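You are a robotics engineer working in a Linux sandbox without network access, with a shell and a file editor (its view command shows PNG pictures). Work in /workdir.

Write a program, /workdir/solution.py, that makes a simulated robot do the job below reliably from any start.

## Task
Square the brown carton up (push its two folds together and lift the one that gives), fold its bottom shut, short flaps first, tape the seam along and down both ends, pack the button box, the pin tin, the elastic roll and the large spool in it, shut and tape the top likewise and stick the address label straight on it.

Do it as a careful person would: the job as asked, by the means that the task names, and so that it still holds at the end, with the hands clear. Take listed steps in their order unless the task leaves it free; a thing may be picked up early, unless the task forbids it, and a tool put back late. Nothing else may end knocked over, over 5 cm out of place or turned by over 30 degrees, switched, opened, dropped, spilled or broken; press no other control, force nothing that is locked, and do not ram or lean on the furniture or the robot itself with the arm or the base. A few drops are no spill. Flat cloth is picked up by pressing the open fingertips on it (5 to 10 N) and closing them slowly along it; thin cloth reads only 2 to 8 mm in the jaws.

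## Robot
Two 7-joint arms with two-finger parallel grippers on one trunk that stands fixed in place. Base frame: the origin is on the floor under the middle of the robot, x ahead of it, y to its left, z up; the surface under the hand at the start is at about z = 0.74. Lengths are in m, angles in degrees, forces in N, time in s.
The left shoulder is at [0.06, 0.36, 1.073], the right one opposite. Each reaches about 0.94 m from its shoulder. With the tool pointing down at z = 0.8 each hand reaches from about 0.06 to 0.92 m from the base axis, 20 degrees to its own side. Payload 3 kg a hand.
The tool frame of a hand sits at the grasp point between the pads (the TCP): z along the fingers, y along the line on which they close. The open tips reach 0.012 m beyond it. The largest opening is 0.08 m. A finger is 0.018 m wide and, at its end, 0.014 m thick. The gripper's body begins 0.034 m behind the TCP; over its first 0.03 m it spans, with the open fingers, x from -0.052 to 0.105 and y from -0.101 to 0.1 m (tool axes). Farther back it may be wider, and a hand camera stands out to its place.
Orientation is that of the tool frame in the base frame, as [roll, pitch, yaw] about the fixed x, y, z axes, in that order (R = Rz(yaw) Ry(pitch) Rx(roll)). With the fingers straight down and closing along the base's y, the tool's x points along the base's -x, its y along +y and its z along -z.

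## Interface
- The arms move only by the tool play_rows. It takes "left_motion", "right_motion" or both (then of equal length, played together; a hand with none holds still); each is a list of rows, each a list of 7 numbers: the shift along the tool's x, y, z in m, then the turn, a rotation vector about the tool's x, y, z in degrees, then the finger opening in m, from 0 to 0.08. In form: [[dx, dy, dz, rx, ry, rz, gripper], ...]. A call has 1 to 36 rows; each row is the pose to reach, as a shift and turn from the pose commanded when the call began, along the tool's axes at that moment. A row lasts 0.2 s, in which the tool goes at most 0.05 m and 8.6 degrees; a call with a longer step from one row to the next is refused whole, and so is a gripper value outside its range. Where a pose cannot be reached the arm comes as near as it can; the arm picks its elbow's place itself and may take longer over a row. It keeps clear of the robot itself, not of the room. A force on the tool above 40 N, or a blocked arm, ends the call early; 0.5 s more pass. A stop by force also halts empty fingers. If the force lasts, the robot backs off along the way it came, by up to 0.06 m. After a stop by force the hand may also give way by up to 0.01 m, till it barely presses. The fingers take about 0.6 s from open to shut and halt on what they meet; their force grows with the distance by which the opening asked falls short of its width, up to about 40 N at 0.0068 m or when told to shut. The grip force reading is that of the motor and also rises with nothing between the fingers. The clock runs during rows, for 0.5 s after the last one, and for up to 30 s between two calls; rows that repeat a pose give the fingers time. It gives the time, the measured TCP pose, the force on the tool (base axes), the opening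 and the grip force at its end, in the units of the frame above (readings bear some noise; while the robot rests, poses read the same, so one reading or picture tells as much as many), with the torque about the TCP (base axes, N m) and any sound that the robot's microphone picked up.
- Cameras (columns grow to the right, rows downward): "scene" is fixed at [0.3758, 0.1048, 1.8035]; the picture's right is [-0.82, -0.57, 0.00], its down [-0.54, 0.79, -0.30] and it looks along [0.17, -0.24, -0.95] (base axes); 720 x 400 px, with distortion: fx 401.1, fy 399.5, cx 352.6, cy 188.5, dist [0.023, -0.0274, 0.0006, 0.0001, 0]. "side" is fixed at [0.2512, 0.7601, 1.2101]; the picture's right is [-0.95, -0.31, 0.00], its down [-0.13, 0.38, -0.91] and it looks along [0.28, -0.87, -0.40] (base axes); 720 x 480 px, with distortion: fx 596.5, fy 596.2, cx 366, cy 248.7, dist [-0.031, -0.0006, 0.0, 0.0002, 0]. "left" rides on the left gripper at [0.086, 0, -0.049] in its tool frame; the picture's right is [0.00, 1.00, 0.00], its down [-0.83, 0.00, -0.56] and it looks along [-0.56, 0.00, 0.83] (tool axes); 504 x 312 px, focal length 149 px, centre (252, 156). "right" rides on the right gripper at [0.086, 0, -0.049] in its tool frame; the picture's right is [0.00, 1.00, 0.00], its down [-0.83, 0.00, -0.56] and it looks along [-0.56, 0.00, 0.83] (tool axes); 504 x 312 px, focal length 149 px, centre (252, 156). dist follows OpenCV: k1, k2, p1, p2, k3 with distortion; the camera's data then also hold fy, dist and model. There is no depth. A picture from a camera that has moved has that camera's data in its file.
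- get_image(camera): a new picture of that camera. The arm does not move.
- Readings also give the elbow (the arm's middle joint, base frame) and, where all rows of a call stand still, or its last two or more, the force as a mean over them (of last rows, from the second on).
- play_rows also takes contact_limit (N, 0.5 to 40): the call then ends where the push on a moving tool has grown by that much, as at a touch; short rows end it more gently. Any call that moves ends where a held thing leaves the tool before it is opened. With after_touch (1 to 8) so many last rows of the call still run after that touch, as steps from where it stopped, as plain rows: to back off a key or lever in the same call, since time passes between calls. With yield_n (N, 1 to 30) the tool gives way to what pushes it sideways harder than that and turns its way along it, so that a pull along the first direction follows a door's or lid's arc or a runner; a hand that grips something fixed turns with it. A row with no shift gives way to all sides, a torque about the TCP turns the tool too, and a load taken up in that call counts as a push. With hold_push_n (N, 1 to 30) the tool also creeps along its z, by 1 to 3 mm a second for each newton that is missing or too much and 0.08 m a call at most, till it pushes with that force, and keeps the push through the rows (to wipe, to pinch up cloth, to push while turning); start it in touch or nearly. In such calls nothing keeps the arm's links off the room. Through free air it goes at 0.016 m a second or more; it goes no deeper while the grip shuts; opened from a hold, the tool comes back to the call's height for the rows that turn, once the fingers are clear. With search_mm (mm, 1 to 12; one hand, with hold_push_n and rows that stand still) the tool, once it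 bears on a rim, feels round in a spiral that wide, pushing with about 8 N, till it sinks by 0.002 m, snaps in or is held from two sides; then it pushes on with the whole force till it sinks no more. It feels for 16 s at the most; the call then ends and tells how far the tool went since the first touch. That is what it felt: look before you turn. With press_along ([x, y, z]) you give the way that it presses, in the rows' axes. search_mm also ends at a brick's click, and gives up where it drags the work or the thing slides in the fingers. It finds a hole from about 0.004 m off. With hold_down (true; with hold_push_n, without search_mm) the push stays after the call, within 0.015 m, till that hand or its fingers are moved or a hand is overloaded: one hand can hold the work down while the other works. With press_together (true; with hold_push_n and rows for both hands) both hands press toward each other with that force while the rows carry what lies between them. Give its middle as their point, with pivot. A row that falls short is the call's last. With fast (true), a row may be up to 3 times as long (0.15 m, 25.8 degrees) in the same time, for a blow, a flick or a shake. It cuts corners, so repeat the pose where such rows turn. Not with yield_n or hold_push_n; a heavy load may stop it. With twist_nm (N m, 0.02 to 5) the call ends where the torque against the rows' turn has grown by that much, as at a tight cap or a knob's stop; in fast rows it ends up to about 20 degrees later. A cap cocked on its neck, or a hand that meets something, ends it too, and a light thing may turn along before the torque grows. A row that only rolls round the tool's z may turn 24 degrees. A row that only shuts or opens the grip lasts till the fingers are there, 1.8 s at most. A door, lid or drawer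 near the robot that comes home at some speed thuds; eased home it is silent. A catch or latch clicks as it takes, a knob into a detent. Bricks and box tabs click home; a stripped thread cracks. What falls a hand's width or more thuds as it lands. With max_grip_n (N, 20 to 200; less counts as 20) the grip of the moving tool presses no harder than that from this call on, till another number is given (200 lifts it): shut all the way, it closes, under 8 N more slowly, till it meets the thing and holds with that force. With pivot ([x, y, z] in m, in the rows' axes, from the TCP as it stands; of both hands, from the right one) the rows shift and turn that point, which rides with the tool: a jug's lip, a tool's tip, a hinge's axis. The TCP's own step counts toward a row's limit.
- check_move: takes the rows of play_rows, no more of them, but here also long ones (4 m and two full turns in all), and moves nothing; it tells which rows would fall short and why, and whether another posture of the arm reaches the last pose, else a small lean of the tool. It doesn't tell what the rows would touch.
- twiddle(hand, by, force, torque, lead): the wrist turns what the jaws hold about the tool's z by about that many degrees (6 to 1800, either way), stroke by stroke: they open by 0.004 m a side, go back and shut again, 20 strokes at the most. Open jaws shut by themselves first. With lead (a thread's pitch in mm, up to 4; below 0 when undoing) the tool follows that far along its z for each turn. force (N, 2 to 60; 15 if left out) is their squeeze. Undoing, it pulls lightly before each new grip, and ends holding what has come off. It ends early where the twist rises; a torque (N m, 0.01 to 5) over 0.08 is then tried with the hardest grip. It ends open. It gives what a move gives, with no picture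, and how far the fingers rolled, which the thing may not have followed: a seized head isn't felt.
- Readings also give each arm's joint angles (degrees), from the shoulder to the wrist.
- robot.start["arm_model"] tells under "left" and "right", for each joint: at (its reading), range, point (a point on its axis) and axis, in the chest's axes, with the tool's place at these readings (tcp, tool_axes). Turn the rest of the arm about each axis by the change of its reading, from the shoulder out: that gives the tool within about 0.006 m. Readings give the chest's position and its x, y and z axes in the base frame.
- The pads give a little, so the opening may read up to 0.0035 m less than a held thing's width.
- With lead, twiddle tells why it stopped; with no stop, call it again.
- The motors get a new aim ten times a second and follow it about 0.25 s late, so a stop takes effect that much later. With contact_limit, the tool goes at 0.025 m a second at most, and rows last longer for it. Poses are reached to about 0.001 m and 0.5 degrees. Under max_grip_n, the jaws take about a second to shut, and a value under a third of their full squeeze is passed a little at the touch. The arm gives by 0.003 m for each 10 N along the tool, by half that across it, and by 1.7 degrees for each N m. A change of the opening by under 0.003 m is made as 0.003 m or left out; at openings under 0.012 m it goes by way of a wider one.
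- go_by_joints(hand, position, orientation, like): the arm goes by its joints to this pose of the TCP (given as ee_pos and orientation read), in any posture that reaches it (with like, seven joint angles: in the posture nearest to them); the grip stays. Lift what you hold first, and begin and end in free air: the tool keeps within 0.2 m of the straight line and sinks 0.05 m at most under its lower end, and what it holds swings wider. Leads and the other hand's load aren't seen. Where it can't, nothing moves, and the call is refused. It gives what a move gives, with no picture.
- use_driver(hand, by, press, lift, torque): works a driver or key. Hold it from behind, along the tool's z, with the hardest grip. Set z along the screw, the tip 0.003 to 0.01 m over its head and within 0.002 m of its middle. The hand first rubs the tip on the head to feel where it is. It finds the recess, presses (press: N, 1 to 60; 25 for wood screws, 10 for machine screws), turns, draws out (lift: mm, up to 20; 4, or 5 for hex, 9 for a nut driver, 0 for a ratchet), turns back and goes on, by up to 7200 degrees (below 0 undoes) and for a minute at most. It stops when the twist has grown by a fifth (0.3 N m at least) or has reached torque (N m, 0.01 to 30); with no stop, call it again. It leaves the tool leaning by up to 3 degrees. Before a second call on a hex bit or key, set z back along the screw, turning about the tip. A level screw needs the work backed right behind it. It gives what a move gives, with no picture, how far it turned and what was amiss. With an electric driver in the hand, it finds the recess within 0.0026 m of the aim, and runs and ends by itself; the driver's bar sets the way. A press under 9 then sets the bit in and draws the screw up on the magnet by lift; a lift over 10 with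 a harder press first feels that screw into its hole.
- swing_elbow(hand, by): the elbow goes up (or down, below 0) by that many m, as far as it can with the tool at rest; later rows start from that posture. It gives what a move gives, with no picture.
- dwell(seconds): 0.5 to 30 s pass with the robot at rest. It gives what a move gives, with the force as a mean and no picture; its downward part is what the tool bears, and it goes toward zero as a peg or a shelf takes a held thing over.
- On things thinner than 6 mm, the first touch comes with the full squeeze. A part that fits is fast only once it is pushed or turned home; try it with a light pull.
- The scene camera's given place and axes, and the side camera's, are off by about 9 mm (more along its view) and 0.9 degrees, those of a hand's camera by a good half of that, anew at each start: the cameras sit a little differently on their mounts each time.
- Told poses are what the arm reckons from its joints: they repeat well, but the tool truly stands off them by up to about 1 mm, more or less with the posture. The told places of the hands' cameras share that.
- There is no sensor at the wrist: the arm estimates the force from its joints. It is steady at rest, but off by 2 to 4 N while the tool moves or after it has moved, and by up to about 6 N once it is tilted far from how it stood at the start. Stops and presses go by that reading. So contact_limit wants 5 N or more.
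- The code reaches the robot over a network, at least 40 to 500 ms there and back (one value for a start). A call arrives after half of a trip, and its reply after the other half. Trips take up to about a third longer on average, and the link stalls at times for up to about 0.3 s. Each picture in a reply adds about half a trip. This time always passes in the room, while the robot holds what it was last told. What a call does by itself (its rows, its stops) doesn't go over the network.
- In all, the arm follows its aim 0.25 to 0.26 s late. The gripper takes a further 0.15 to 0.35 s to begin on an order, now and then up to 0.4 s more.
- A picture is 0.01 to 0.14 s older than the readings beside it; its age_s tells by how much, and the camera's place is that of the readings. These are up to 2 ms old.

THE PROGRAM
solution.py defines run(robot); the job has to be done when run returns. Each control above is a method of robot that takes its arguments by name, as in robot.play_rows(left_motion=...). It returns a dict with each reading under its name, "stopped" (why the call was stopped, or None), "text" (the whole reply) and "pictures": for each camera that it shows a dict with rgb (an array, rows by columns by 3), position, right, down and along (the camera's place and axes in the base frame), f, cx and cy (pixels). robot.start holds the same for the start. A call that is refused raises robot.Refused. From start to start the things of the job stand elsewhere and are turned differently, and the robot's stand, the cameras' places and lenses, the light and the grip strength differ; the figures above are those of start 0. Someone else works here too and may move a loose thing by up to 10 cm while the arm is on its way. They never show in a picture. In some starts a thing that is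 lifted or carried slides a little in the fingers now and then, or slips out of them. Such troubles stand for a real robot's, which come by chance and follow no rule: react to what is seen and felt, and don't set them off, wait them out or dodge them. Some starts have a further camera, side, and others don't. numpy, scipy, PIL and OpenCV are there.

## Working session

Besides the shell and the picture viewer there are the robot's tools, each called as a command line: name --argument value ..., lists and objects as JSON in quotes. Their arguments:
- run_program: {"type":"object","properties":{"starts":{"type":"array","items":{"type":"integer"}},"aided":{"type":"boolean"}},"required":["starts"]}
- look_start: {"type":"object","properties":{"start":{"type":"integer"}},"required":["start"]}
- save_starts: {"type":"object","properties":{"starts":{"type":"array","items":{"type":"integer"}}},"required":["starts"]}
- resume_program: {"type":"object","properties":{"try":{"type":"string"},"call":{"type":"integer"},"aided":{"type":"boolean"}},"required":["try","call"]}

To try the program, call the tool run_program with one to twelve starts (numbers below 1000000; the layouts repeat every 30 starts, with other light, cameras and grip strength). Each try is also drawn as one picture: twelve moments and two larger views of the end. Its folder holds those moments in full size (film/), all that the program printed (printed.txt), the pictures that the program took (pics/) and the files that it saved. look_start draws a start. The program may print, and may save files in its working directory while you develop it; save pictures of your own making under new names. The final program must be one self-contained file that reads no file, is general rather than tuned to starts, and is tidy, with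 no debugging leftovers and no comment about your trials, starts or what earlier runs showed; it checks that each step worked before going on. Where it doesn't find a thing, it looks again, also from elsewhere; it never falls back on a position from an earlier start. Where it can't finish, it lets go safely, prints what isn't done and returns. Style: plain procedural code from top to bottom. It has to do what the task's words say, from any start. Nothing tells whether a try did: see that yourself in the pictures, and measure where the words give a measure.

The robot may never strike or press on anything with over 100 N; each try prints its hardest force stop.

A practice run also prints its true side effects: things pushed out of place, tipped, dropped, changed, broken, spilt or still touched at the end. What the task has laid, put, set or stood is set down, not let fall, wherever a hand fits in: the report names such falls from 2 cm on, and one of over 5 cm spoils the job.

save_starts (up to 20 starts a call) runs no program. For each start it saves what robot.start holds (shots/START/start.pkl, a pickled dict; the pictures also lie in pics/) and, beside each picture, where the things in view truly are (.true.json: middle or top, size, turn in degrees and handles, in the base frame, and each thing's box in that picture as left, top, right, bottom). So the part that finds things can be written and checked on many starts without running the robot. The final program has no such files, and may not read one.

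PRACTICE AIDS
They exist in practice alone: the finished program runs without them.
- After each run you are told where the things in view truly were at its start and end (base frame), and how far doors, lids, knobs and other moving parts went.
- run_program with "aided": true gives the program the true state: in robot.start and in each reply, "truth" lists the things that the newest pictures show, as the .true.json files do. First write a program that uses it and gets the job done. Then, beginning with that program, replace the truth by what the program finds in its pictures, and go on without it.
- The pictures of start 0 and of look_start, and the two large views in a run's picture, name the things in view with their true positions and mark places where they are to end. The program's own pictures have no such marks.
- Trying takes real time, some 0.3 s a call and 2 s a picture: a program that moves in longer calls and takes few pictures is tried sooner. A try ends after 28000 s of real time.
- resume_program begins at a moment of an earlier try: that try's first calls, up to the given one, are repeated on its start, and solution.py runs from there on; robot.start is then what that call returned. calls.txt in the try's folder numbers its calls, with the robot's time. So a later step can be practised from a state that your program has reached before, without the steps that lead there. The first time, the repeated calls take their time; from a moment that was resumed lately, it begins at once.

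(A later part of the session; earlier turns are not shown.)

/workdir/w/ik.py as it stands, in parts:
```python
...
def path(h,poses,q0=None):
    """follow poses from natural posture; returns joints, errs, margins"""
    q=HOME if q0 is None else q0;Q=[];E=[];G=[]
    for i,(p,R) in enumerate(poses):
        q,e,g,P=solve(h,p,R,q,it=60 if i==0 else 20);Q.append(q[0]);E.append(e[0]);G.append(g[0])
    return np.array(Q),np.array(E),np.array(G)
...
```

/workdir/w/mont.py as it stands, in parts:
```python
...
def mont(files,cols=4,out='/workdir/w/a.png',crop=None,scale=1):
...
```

```bash
cd /workdir; cat runs/115_start*/printed.txt | head; ls runs | grep ^115; cat w/mont.py; cmp solution.py <(cat src/*.py) ; wc -l solution.py
```

```text
115_start152
115_start153
115_start154
115_start155
115_start156
115_start157
115_start158
115_start159
115_start160
115_start161
115_start162
115_start163
import sys,cv2,numpy as np
def mont(files,cols=4,out='/workdir/w/a.png',crop=None,scale=1):
    ims=[]
    for f in files:
        im=cv2.imread(f) if isinstance(f,str) else f
        if crop: im=im[crop[0]:crop[1],crop[2]:crop[3]]
        im=cv2.resize(im,None,fx=scale,fy=scale).copy()
        if isinstance(f,str): cv2.putText(im,f.split('start')[-1][:14],(2,12),0,0.45,(0,255,0),1)
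        ims.append(im)
    while len(ims)%cols: ims.append(np.zeros_like(ims[0]))
    cv2.imwrite(out,np.vstack([np.hstack(ims[i:i+cols]) for i in range(0,len(ims),cols)]))
solution.py /dev/fd/63 differ: byte 10285, line 273
1943 solution.py
```

```bash
cd /workdir; d=$(ls -d runs/115_start* | head -1); ls $d; ls $d/film; ls $d/pics | tail -20
```

```text
calls.txt
film
film.png
pics
printed.txt
solution.py
00_0s.png
01_44s.png
02_87s.png
03_129s.png
04_181s.png
05_260s.png
06_332s.png
07_464s.png
08_639s.png
09_789s.png
10_926s.png
11_1064s.png
492_right.json
492_right.png
497_right.json
497_right.png
501_right.json
501_right.png
546_left.json
546_left.png
547_right.json
547_right.png
550_left.json
550_left.png
552_left.json
552_left.png
560_left.json
560_left.png
600_left.json
600_left.png
601_right.json
601_right.png
```

```bash
cd /workdir; cmp solution.py runs/115_start152/solution.py && echo same; python - <<'E'
import sys,glob
sys.path.insert(0,'w')
from mont import mont
fs=[sorted(glob.glob(f'runs/115_start{s}/pics/*_right.png'))[-1] for s in range(152,164)]
mont(fs,cols=3,out='w/a.png')
fs=[sorted(glob.glob(f'runs/115_start{s}/film/*.png'))[-1] for s in range(152,164)]
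import cv2
print([cv2.imread(f).shape for f in fs])
mont(fs,cols=3,out='w/b.png')
E
```

```text
same
[(400, 640, 3), (400, 640, 3), (400, 640, 3), (400, 640, 3), (400, 640, 3), (400, 640, 3), (400, 640, 3), (400, 640, 3), (400, 640, 3), (400, 640, 3), (400, 640, 3), (400, 640, 3)]
```

View /workdir/w/a.png

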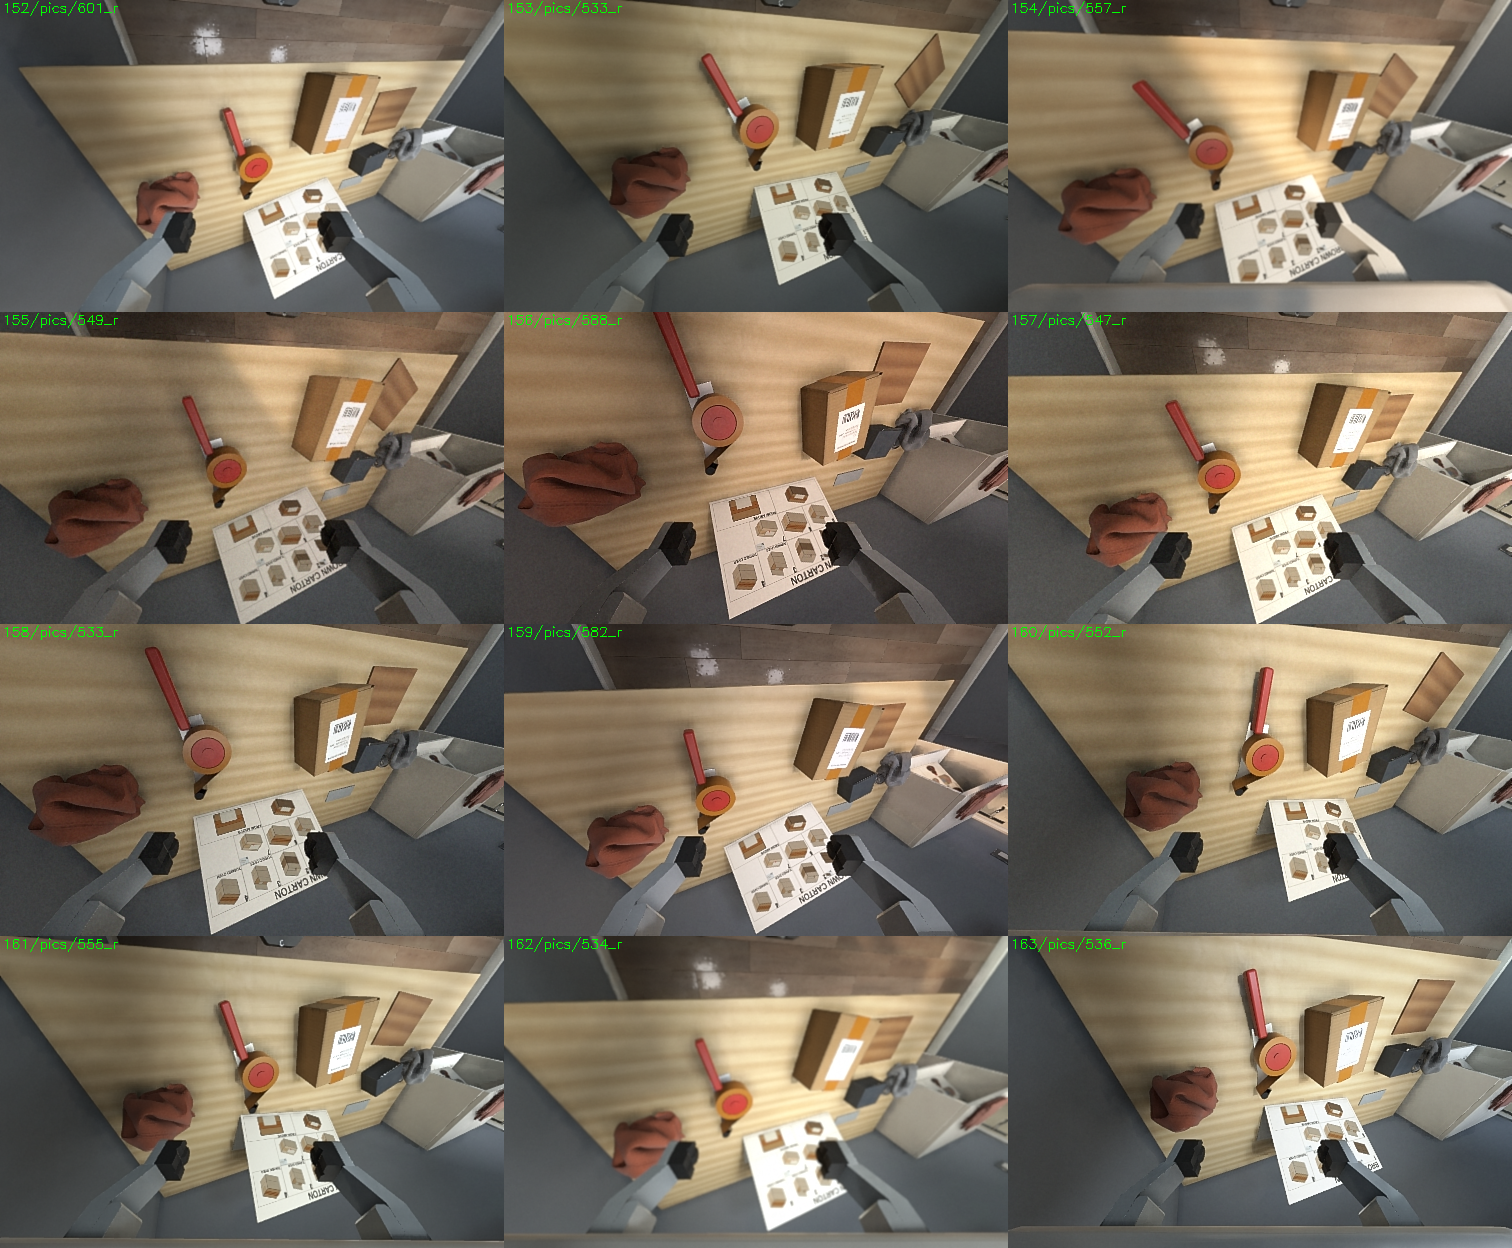

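View /workdir/w/b.png

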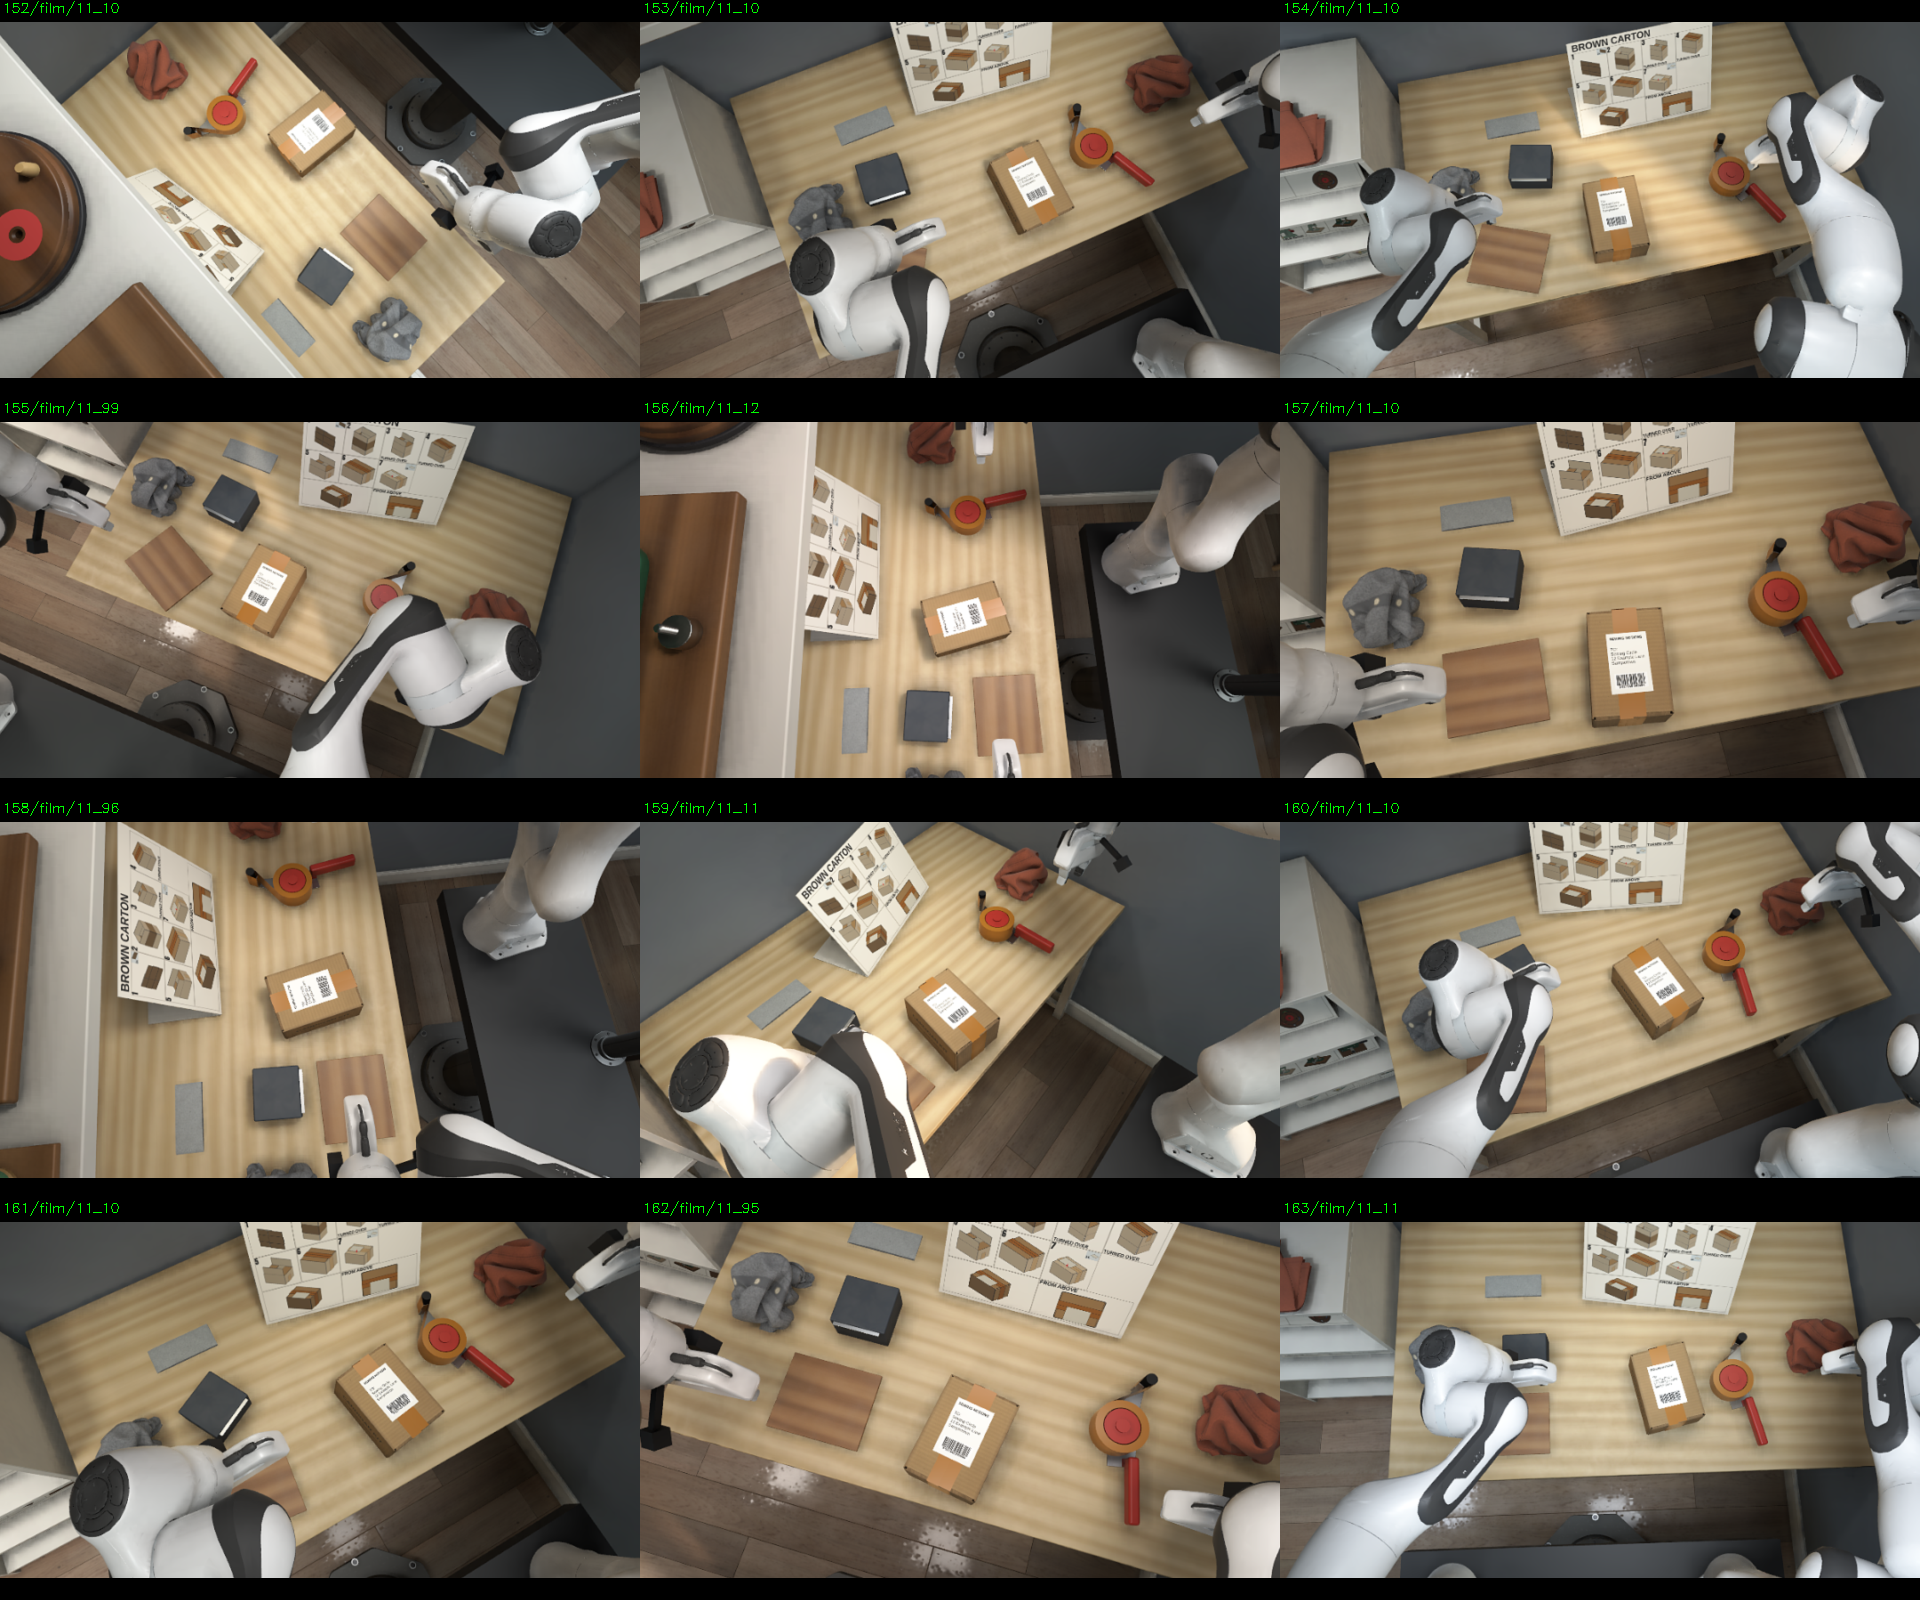

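```bash
cd /workdir; ls runs/115_start153/pics/*.png | xargs -n1 basename | tr '\n' ' '; echo; grep -n "^def " solution.py | sed -n 1,200p | awk -F'def ' '{printf "%s | ", $1 $2}' | cut -c1-6000; echo; sed -n '/^def run/,$p' solution.py
```

```text
000_left.png 000_right.png 000_scene.png 000_side.png 002_left.png 003_right.png 006_left.png 007_right.png 009_left.png 010_right.png 013_left.png 014_right.png 017_left.png 018_right.png 025_left.png 027_left.png 039_left.png 040_right.png 064_left.png 065_right.png 081_left.png 082_right.png 091_left.png 092_right.png 117_left.png 118_right.png 129_left.png 130_right.png 143_left.png 144_right.png 147_right.png 149_right.png 154_right.png 159_right.png 204_left.png 205_right.png 228_left.png 229_right.png 239_left.png 240_right.png 243_left.png 245_left.png 258_left.png 262_left.png 264_left.png 281_left.png 285_left.png 287_left.png 300_left.png 304_left.png 306_left.png 319_left.png 323_left.png 324_right.png 340_left.png 341_right.png 357_left.png 358_right.png 368_left.png 369_right.png 377_left.png 378_right.png 398_left.png 399_right.png 410_left.png 411_right.png 422_left.png 423_right.png 426_right.png 428_right.png 432_right.png 436_right.png 479_left.png 480_right.png 484_left.png 486_left.png 494_left.png 532_left.png 533_right.png 
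35:vec(*values): | 39:unit(v): | 43:rot(axis, degrees): | 47:heading(yaw): | 51:wrap(angle, period=360): | 55:at(p, z): | 59:frame(z, x): | 65:aim(yaw, slope): | 70:down(yaw=0): | 75:angle_between(A, B): | 79:yaw_of(direction): | 83:wrist_turn(hand, A, B): | 91:blend(hand, a, b, share): | 97:fingertips(R, opening): | 102:lowest_point(R, opening): | 109:measured(hand): | 115:force(hand): | 119:width(hand): | 123:place_of(hand): | 127:turn_of(hand): | 131:take_reply(reply): | 136:plan_rows(paths, step, turn): | 159:catch_up(hand, rows): | 169:move(left=None, right=None, step=0.045, turn=8.0, hold=0, may_stop=False, knocked=False, **options): | 216:go(hand, p=None, R=None, opening=None, **options): | 220:shift(hand, by, **options): | 224:both(poses, **options): | 229:touch(hand, by, limit=6, step=0.003): | 235:reach(hand, p, R, posture=HOME): | 249:within_reach(hand, p): | 254:put_back(hand): | 264:wait(seconds): | 268:begin(robot): | 298:camera(view): | 304:project(view, points): | 311:sample(image, pixels, outside=0.0): | 317:corners(xs, ys, zs): | 321:spanned(view, points): | 327:free_pixels(view): | 341:tones(rgb): | 347:edge_maps(rgb): | 357:colour_maps(tone): | 363:map_of(colour): | 367:table_tone(view, tone): | 380:make_view(hand, picture, opening): | 393:look(hand): | 398:edges(*points, closed=False, spacing=0.005): | 408:patch(points, colour, weight=1.0): | 413:rectangle(half_x, half_y, z): | 417:circle(radius, z, count=24): | 421:placed(points, pose): | 426:hidden(points, origin, faces): | 440:in_sight(view, model, pose, faces): | 447:on_maps(view, rows, pixels): | 457:scores(views, thing, pose, shifts=np.zeros((1, 3)), doubt=0.05): | 471:search(views, thing, pose, spans, step, turn, doubt=0.05): | 481:nearest_edges(view, rows, span): | 495:refine(views, things, poses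, pad_views=()): | 530:fit(views, thing, pose, span, turn): | 540:pad_rows(view): | 553:unmasked(view): | 557:find_pads(views): | 577:grid(half_x, half_y, z, count=4): | 581:rim(half_x, half_y, z, count=5): | 585:sides(low, high): | 590:on_face(face): | 595:slab(half_x, half_y, z, colour, margin): | 601:block(half_x, half_y, foot, top, colour): | 610:reel(radius, top): | 615:tape_gun(): | 626:gun_on_edge(side, pitch, height): | 648:gun_upside_down(): | 659:label_on_feeder(): | 665:board(): | 670:lying_reel(radius, length): | 680:table_edge(): | 686:flap(height, way, angle): | 694:carton(height, long, short): | 711:tube(angle): | 743:find(views, thing, pose, spans, doubt=0.05): | 768:look_from(left, right): | 773:overview(x, y, tilt=33, apart=0.2): | 778:spans_of(name, distance, turn): | 782:survey(): | 808:plan_places(): | 829:rest_pose(hand): | 835:rest(*hands): | 845:spot_carton(views, thing, span=0.024): | 854:see_carton(thing): | 868:see_held_carton(height): | 877:see_tube(): | 890:flap_angles(views, height, long, short, pair): | 902:relative(points, pose): | 907:sunk(name): | 913:as_it_lies(name): | 918:outline(name): | 923:without_others(view): | 933:find_any_form(views, name, middle, span, enough): | 950:look_around(hand, name): | 969:still_there(eye, name): | 979:close_in(hand, name, viewpoint, rises, eye=None): | 994:drag_flat(): | 1019:square_up(opened): | 1073:wall_hold(middle, yaw, reach, roll, offset): | 1085:tip_over(half_width, grip, roll, heights): | 1116:on_flap(hinge, outward, angle, radius, R, gap=0.0, opening=0.0): | 1126:fold_short_flaps(height): | 1147:holding_pose(height, along, across, direction, slope, rise): | 1154:on_long_flap(hand, height, angle, gap=0.0, rise=0.0): | 1161:fold_long_flaps(height): | 1179:shut_long_flaps(height): | 1213:crease_short_flaps(height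, tighter=0.0): | 1231:swing_round(height, goal, way=Y): | 1264:gun_grip(form, rise): | 1268:rolled(p, R, steps): | 1273:taping_place(height): | 1282:gun_carry_pose(): | 1286:gun_pose(height, s, rise, swing): | 1293:gun_seat(): | 1304:sits_alike(before, now): | 1310:grip_gun(form): | 1323:tip_gun(form): | 1336:find_lost_gun(): | 1349:take_gun(): | 1367:bring_gun(height): | 1385:seam_is_taped(views, height): | 1390:tape_seam(height): | 1515:spread_long_flaps(): | 1539:raise_long_flap(side, lying): | 1570:clearance(p, R, opening, points): | 1579:open_top(): | 1583:item_grip(hand, name, rise): | 1597:see_open_carton(hand): | 1604:slide_open_carton(hand, y): | 1610:make_room(hand, name): | 1619:grip_item(hand, name): | 1632:take_item(hand, name): | 1644:let_into_carton(hand, name): | 1671:colours_in_carton(hand): | 1682:pack(hand, item, before): | 1711:label_hold(bend, yaw): | 1717:peel_label(): | 1736:take_label(): | 1745:lay_label(): | 1778:label_is_straight(views): | 1786:find_things(): | 1791:open_carton(): | 1810:turn_bottom_up(): | 1816:swing_to(height, short, goal): | 1826:fold_shut(height): | 1840:tape_shut(height): | 1861:turn_upright(): | 1867:pack_all(): | 1885:stand_flaps_up(): | 1898:stick_label(): | 1905:let_go(): | 1932:run(robot): | 

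def run(robot):
    begin(robot)
    for done, (_, step) in enumerate(STEPS):
        try:
            step()
        except (Trouble, robot.Refused) as trouble:
            print(f"Stopped: {trouble}. Not done: {', '.join(name for name, _ in STEPS[done:])}.")
            try:
                let_go()
            except (Trouble, robot.Refused) as trouble:
                print(f"The hands could not be cleared: {trouble}.")
            return
```

View /workdir/runs/115_start153/film.png

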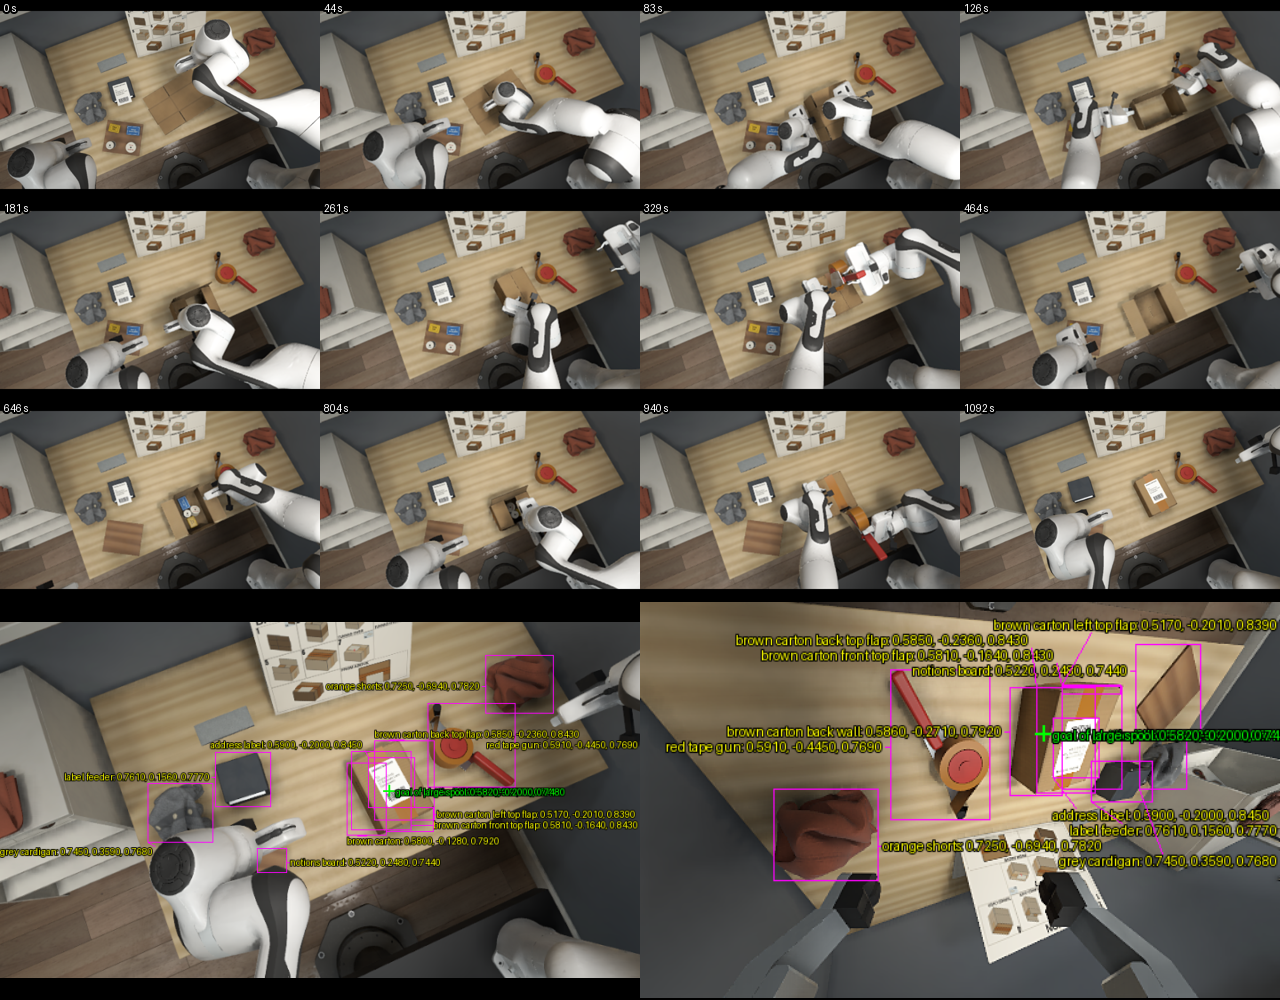

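```bash
cd /workdir; sed -n 1385,1514p solution.py; sed -n 1840,1866p solution.py; for s in 152 153 154 155 156 157 158 159 160 161 162 163; do echo $s $(ls runs/115_start$s/pics/*.png | xargs -n1 basename | grep -v ^000 | sed 's/_left.png/L/;s/_right.png/R/' | awk '{n=substr($0,1,3)+0; if(n>135&&n<290) printf "%s ",$0}'); done
```

```text
def seam_is_taped(views, height):
    pieces = [grid(0.012, 0.008, height + CARD / 2) + s * X for s in np.linspace(-0.08, 0.08, 5)]
    return all(scores(views, (patch(piece, "tape"), []), S["carton"])[0] > 0.1 for piece in pieces)


def tape_seam(height):
    """Lays a strip up the far wall, along the seam and down the near wall, while the left hand holds the flaps.

    Tells whether the tape was heard to run from the far wall on, in one piece.
    """
    along = heading(S["carton"][2])

    def gun(*values):
        return gun_pose(height, *values)

    def corner(side, angle, swing, radius):
        s, c = np.sin(np.radians(angle)), np.cos(np.radians(angle))
        return gun(side * (END - 0.003 + (radius + 0.003) * s), -0.003 + (radius + 0.003) * c, swing)

    def holder(*values):
        return holding_pose(height, *values)

    def hold_down(where, push):
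        for rise in (-0.0075, -0.01, -0.012, -0.014):
            if go("left", *holder(*where, rise), step=0.005, hold=1, may_stop=True) or force("left")[2] > push:
                return

    def roll(poses, normal, gap, last_gap, step):
        """Rolls through poses, functions of the roller's gap, closing in till it pushes or pries the jaws."""
        free, jaws = force("right") @ normal, width("right")
        for pose in poses:
            go("right", *pose(gap), step=0.004, hold=1)
            while force("right") @ normal - free < 4.5 and width("right") < jaws + 0.0005 and gap > last_gap:
                gap -= step
                go("right", *pose(gap), hold=1)
        return gap

    def climb_far_wall():
        """Here the roller's push pries the jaws and is hardly felt, so it closes in till the tape is heard to run.

        Returns the roller's last gap, and whether the tape took hold at the lowest height.
        """
        def push():
            return (force("right") - free) @ along

        free, gap, rises, counts = force("right"), 0.008, (-0.048, -0.03, -0.008), [0]
        go("right", *gun(END + gap, rises[0], -30), step=0.004, hold=1)
        for rise, above in zip(rises, rises[1:] + (None,)):
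            while S["heard"].count("rip") == counts[-1] and push() < 8 and gap > -0.012:
                if gap < 0.006 and not counts[-1] and force("left")[2] < 24:     # the carton may be giving way
                    shift("left", -0.003 * Z, hold=1, may_stop=True)
                gap -= 0.0015
                go("right", *gun(END + gap, rise, -30), hold=1)
            counts.append(S["heard"].count("rip"))
            if above:
                firmer = 0.001 * (push() < 5.5)
                gap -= 2 * firmer
                move(right=[gun(END + gap + firmer, rise, -30), gun(END + gap, above, -30)], step=0.004, hold=1)
        return gap, counts[1] > 0

    def cut(gap, free):
        """Swings the gun upright, the roller on the near wall, until the blade parts the tape."""
        for swing in (42, 37, 32, 27, 22):
            go("right", *gun(-END - gap, -0.049, swing), step=0.012, turn=4, hold=1)
            while "snap" not in S["heard"] and (free - force("right")) @ along < 3 and gap > -0.008:
                gap -= 0.0015
                go("right", *gun(-END - gap, -0.049, swing), hold=1)
            if "snap" in S["heard"]:
                return swing
        raise Trouble("the tape does not cut")

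    S["heard"] = ""
    hold_down(ON_SEAM, 16)
    go("right", *gun(END + 0.025, -0.048, -22), step=0.03)
    gap, started = climb_far_wall()
    if "rip" not in S["heard"]:
        move(right=[gun(END + 0.025, -0.008, -22), gun(END + 0.04, 0.06, -12), gun(0.1, 0.13, 30), gun_carry_pose()],
             step=0.02)
        move(left=[holder(*ON_SEAM, 0.1)], step=0.02)
        return False
    move(right=[corner(1, a, -a / 3, np.interp(a, (0, 90), (0.012, gap + 0.003))) for a in (72, 54, 36, 18, 0)],
         step=0.004, turn=4, hold=1)
    low = roll([lambda gap: gun(END - 0.011, gap, 0)], Z, 0.011, 0.001, 0.001)
    go("right", *gun(0.015, low - 0.0005, 12), step=0.008, hold=1)

    beside = [holder(0, 0.1, -90, 35, 0.04), holder(*BESIDE_SEAM, 0.01)]
    if move(left=[holder(*ON_SEAM, 0.03), holder(-0.062, 0.1, -60, 40, 0.05), *beside], step=0.02, may_stop=True):
        # The wrist has bent the wrong way and come to its end.
        go("left", *holder(-0.062, 0.15, -55, 40, 0.1), step=0.02, may_stop=True)
        reach("left", *holder(0, 0.16, -90, 35, 0.1)[:2], (35, 42, 5, 88, 72, 42, 68))
        move(left=beside, step=0.02)
    hold_down(BESIDE_SEAM, 16)

    move(right=[gun(0.015 - (END + 0.012) * share, low - depth, 12 + 43 * share)
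                for share, depth in ((0.25, 0.0032), (0.5, 0.0048), (0.75, 0.0057), (1, 0.006))], step=0.008, hold=1)
    move(right=[corner(-1, a, 55 + a / 3, 0.014) for a in (30, 60, 90)] + [gun(-END - 0.014, -0.011, 85)],
         step=0.005, turn=4, hold=1)
    free = force("right")
    gap = roll([lambda gap, rise=rise: gun(-END - gap, rise, 82) for rise in (-0.011, -0.024, -0.037, -0.049)],
               -along, 0.007, -0.008, 0.0015)
    whole, S["heard"] = started and "snap" not in S["heard"], ""
    swing = cut(gap + 0.002, free)
    move(right=[gun(-END - 0.04, -0.049, swing), gun(-END - 0.05, 0.08, swing)], step=0.015)
    move(left=[holder(*BESIDE_SEAM, 0.03), holder(0, 0.15, -90, 45, 0.15)], step=0.02)
    go("right", *gun_carry_pose(), step=0.02)
    return whole


# ---------------------------------------------------------------- packing

RIM = TABLE + UPRIGHT

# Each item's width in the jaws, its height, where it is gripped (behind its middle and below its top),
# and the grip's pose in the carton.
PACKING = {"button box": (0.048, 0.024, (0.012, 0.001), vec(0.046, 0.012, 0)),
           "box on its edge": (0.024, 0.048, (0.012, 0.008), vec(0.046, 0.012, 0)),
           "box on its end": (0.024, 0.07, (0.005, 0.012), vec(0.046, 0.012, 0)),
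           "pin tin": (0.044, 0.02, (0.012, 0.0005), vec(-0.046, 0.014, -180)),
           "tin on its edge": (0.02, 0.044, (0.012, 0.008), vec(-0.046, 0.014, -180)),
           "tin on its end": (0.02, 0.06, (0.005, 0.012), vec(-0.046, 0.014, -180)),
           "elastic roll": (0.054, 0.024, (0, 0.001), vec(-0.002, -0.022, -45)),
           "roll on its rim": (0.024, 0.054, (0, 0.018), vec(-0.002, -0.022, 0)),
           "large spool": (0.04, 0.056, (0, 0.006), vec(-0.002, 0.029, -45)),
           "fallen spool": (0.056, 0.04, (0, 0.008), vec(0.003, 0.012, 0))}

# Each item's colour, and the least share of the carton's floor that it covers.
SHOWS = {"button box": ("blue", 0.03), "pin tin": ("yellow", 0.01), "elastic roll": ("grey", 0.03),
         "large spool": ("grey", 0.03)}


def tape_shut(height):
    for attempt in range(3):
        if attempt:
            shut_long_flaps(height)
        bring_gun(height)
        whole = False
        try:
            whole = tape_seam(height)
            put_back("right")
        except Lost:
            find_lost_gun()
            take_gun()
            put_back("right")
        del S["gun's place"]
        if seam_is_taped(see_carton(carton(height, 90 if whole else 60, 90)), height) and (whole or attempt == 2):
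            if not whole:
                print("The seam is taped, but no strip ran down both ends in one piece.")
            return
    raise Trouble("the tape does not cover the seam")


def turn_upright():
    tip_over(HALF_SHORT + CARD / 2, (-0.02, 0.02), -25, (0.1205, 0.172, 0.104))
    tip_over(HALF_SHORT + CARD / 2, (-0.03, 0.02), -80, (0.104, 0.132, 0.0535))
    see_carton(carton(UPRIGHT, 0, 0))


152 139L 140R 143R 146R 150R 155R 164R 166R 170R 175R 219L 220R 242L 243R 253L 254R 257L 259L 272L 276L 278L 282L 286L 287R
153 143L 144R 147R 149R 154R 159R 204L 205R 228L 229R 239L 240R 243L 245L 258L 262L 264L 281L 285L 287L
154 142L 143R 155L 156R 159R 161R 166R 171R 219L 220R 242L 243R 253L 254R 264L 265R 268L 270L 283L 287L 289L
155 141L 142R 155L 156R 159R 161R 166R 170R 213L 214R 236L 237R 247L 248R 258L 259R 263L 265L 278L 282L 284L
156 142L 143R 146R 148R 153R 158R 201L 202R 214L 215R 218R 220R 225R 229R 269L 270R
157 144L 145R 157L 158R 161R 164R 168R 173R 223L 224R 246L 247R 257L 258R 262R 265R 277R 282R 284R
158 139L 140R 143R 146R 150R 155R 207L 208R 230L 231R 241L 242R 245L 247L 260L 264L 267L 281L 285L 287L
159 144L 145R 148R 150R 155R 159R 161R 165L 166R 169R 171R 175R 180R 224L 225R 247L 248R 258L 259R 263R 265R 278R 282R 285R
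160 142L 143R 146R 148R 153R 158R 204L 205R 228L 229R 239L 240R 243L 245L 258L 262L 264L 278L 283L 285L 288L
161 141L 142R 145R 148R 152R 157R 202L 203R 225L 226R 237L 238R 241L 243L 256L 260L 262L 276L 280L 282L
162 139L 140R 143R 145R 150R 155R 201L 202R 224L 225R 235L 236R 246L 247R 250L 252L 265L 270L 272L 286L
163 144L 145R 148R 151R 155R 160R 211L 212R 234L 235R 245L 246R 250L 252L 265L 269L 271L 285L 289L
```

```bash
cd /workdir; python - <<'E'
import sys,glob
sys.path.insert(0,'w')
from mont import mont
n={152:219,153:204,154:219,155:213,156:269,157:223,158:207,159:224,160:204,161:202,162:201,163:211}
fs=[]
for s,k in n.items():
    fs+= [f'runs/115_start{s}/pics/{k}_left.png',f'runs/115_start{s}/pics/{k+1}_right.png']
mont(fs,cols=4,out='w/a.png')
E
```

```text
(no output)
```

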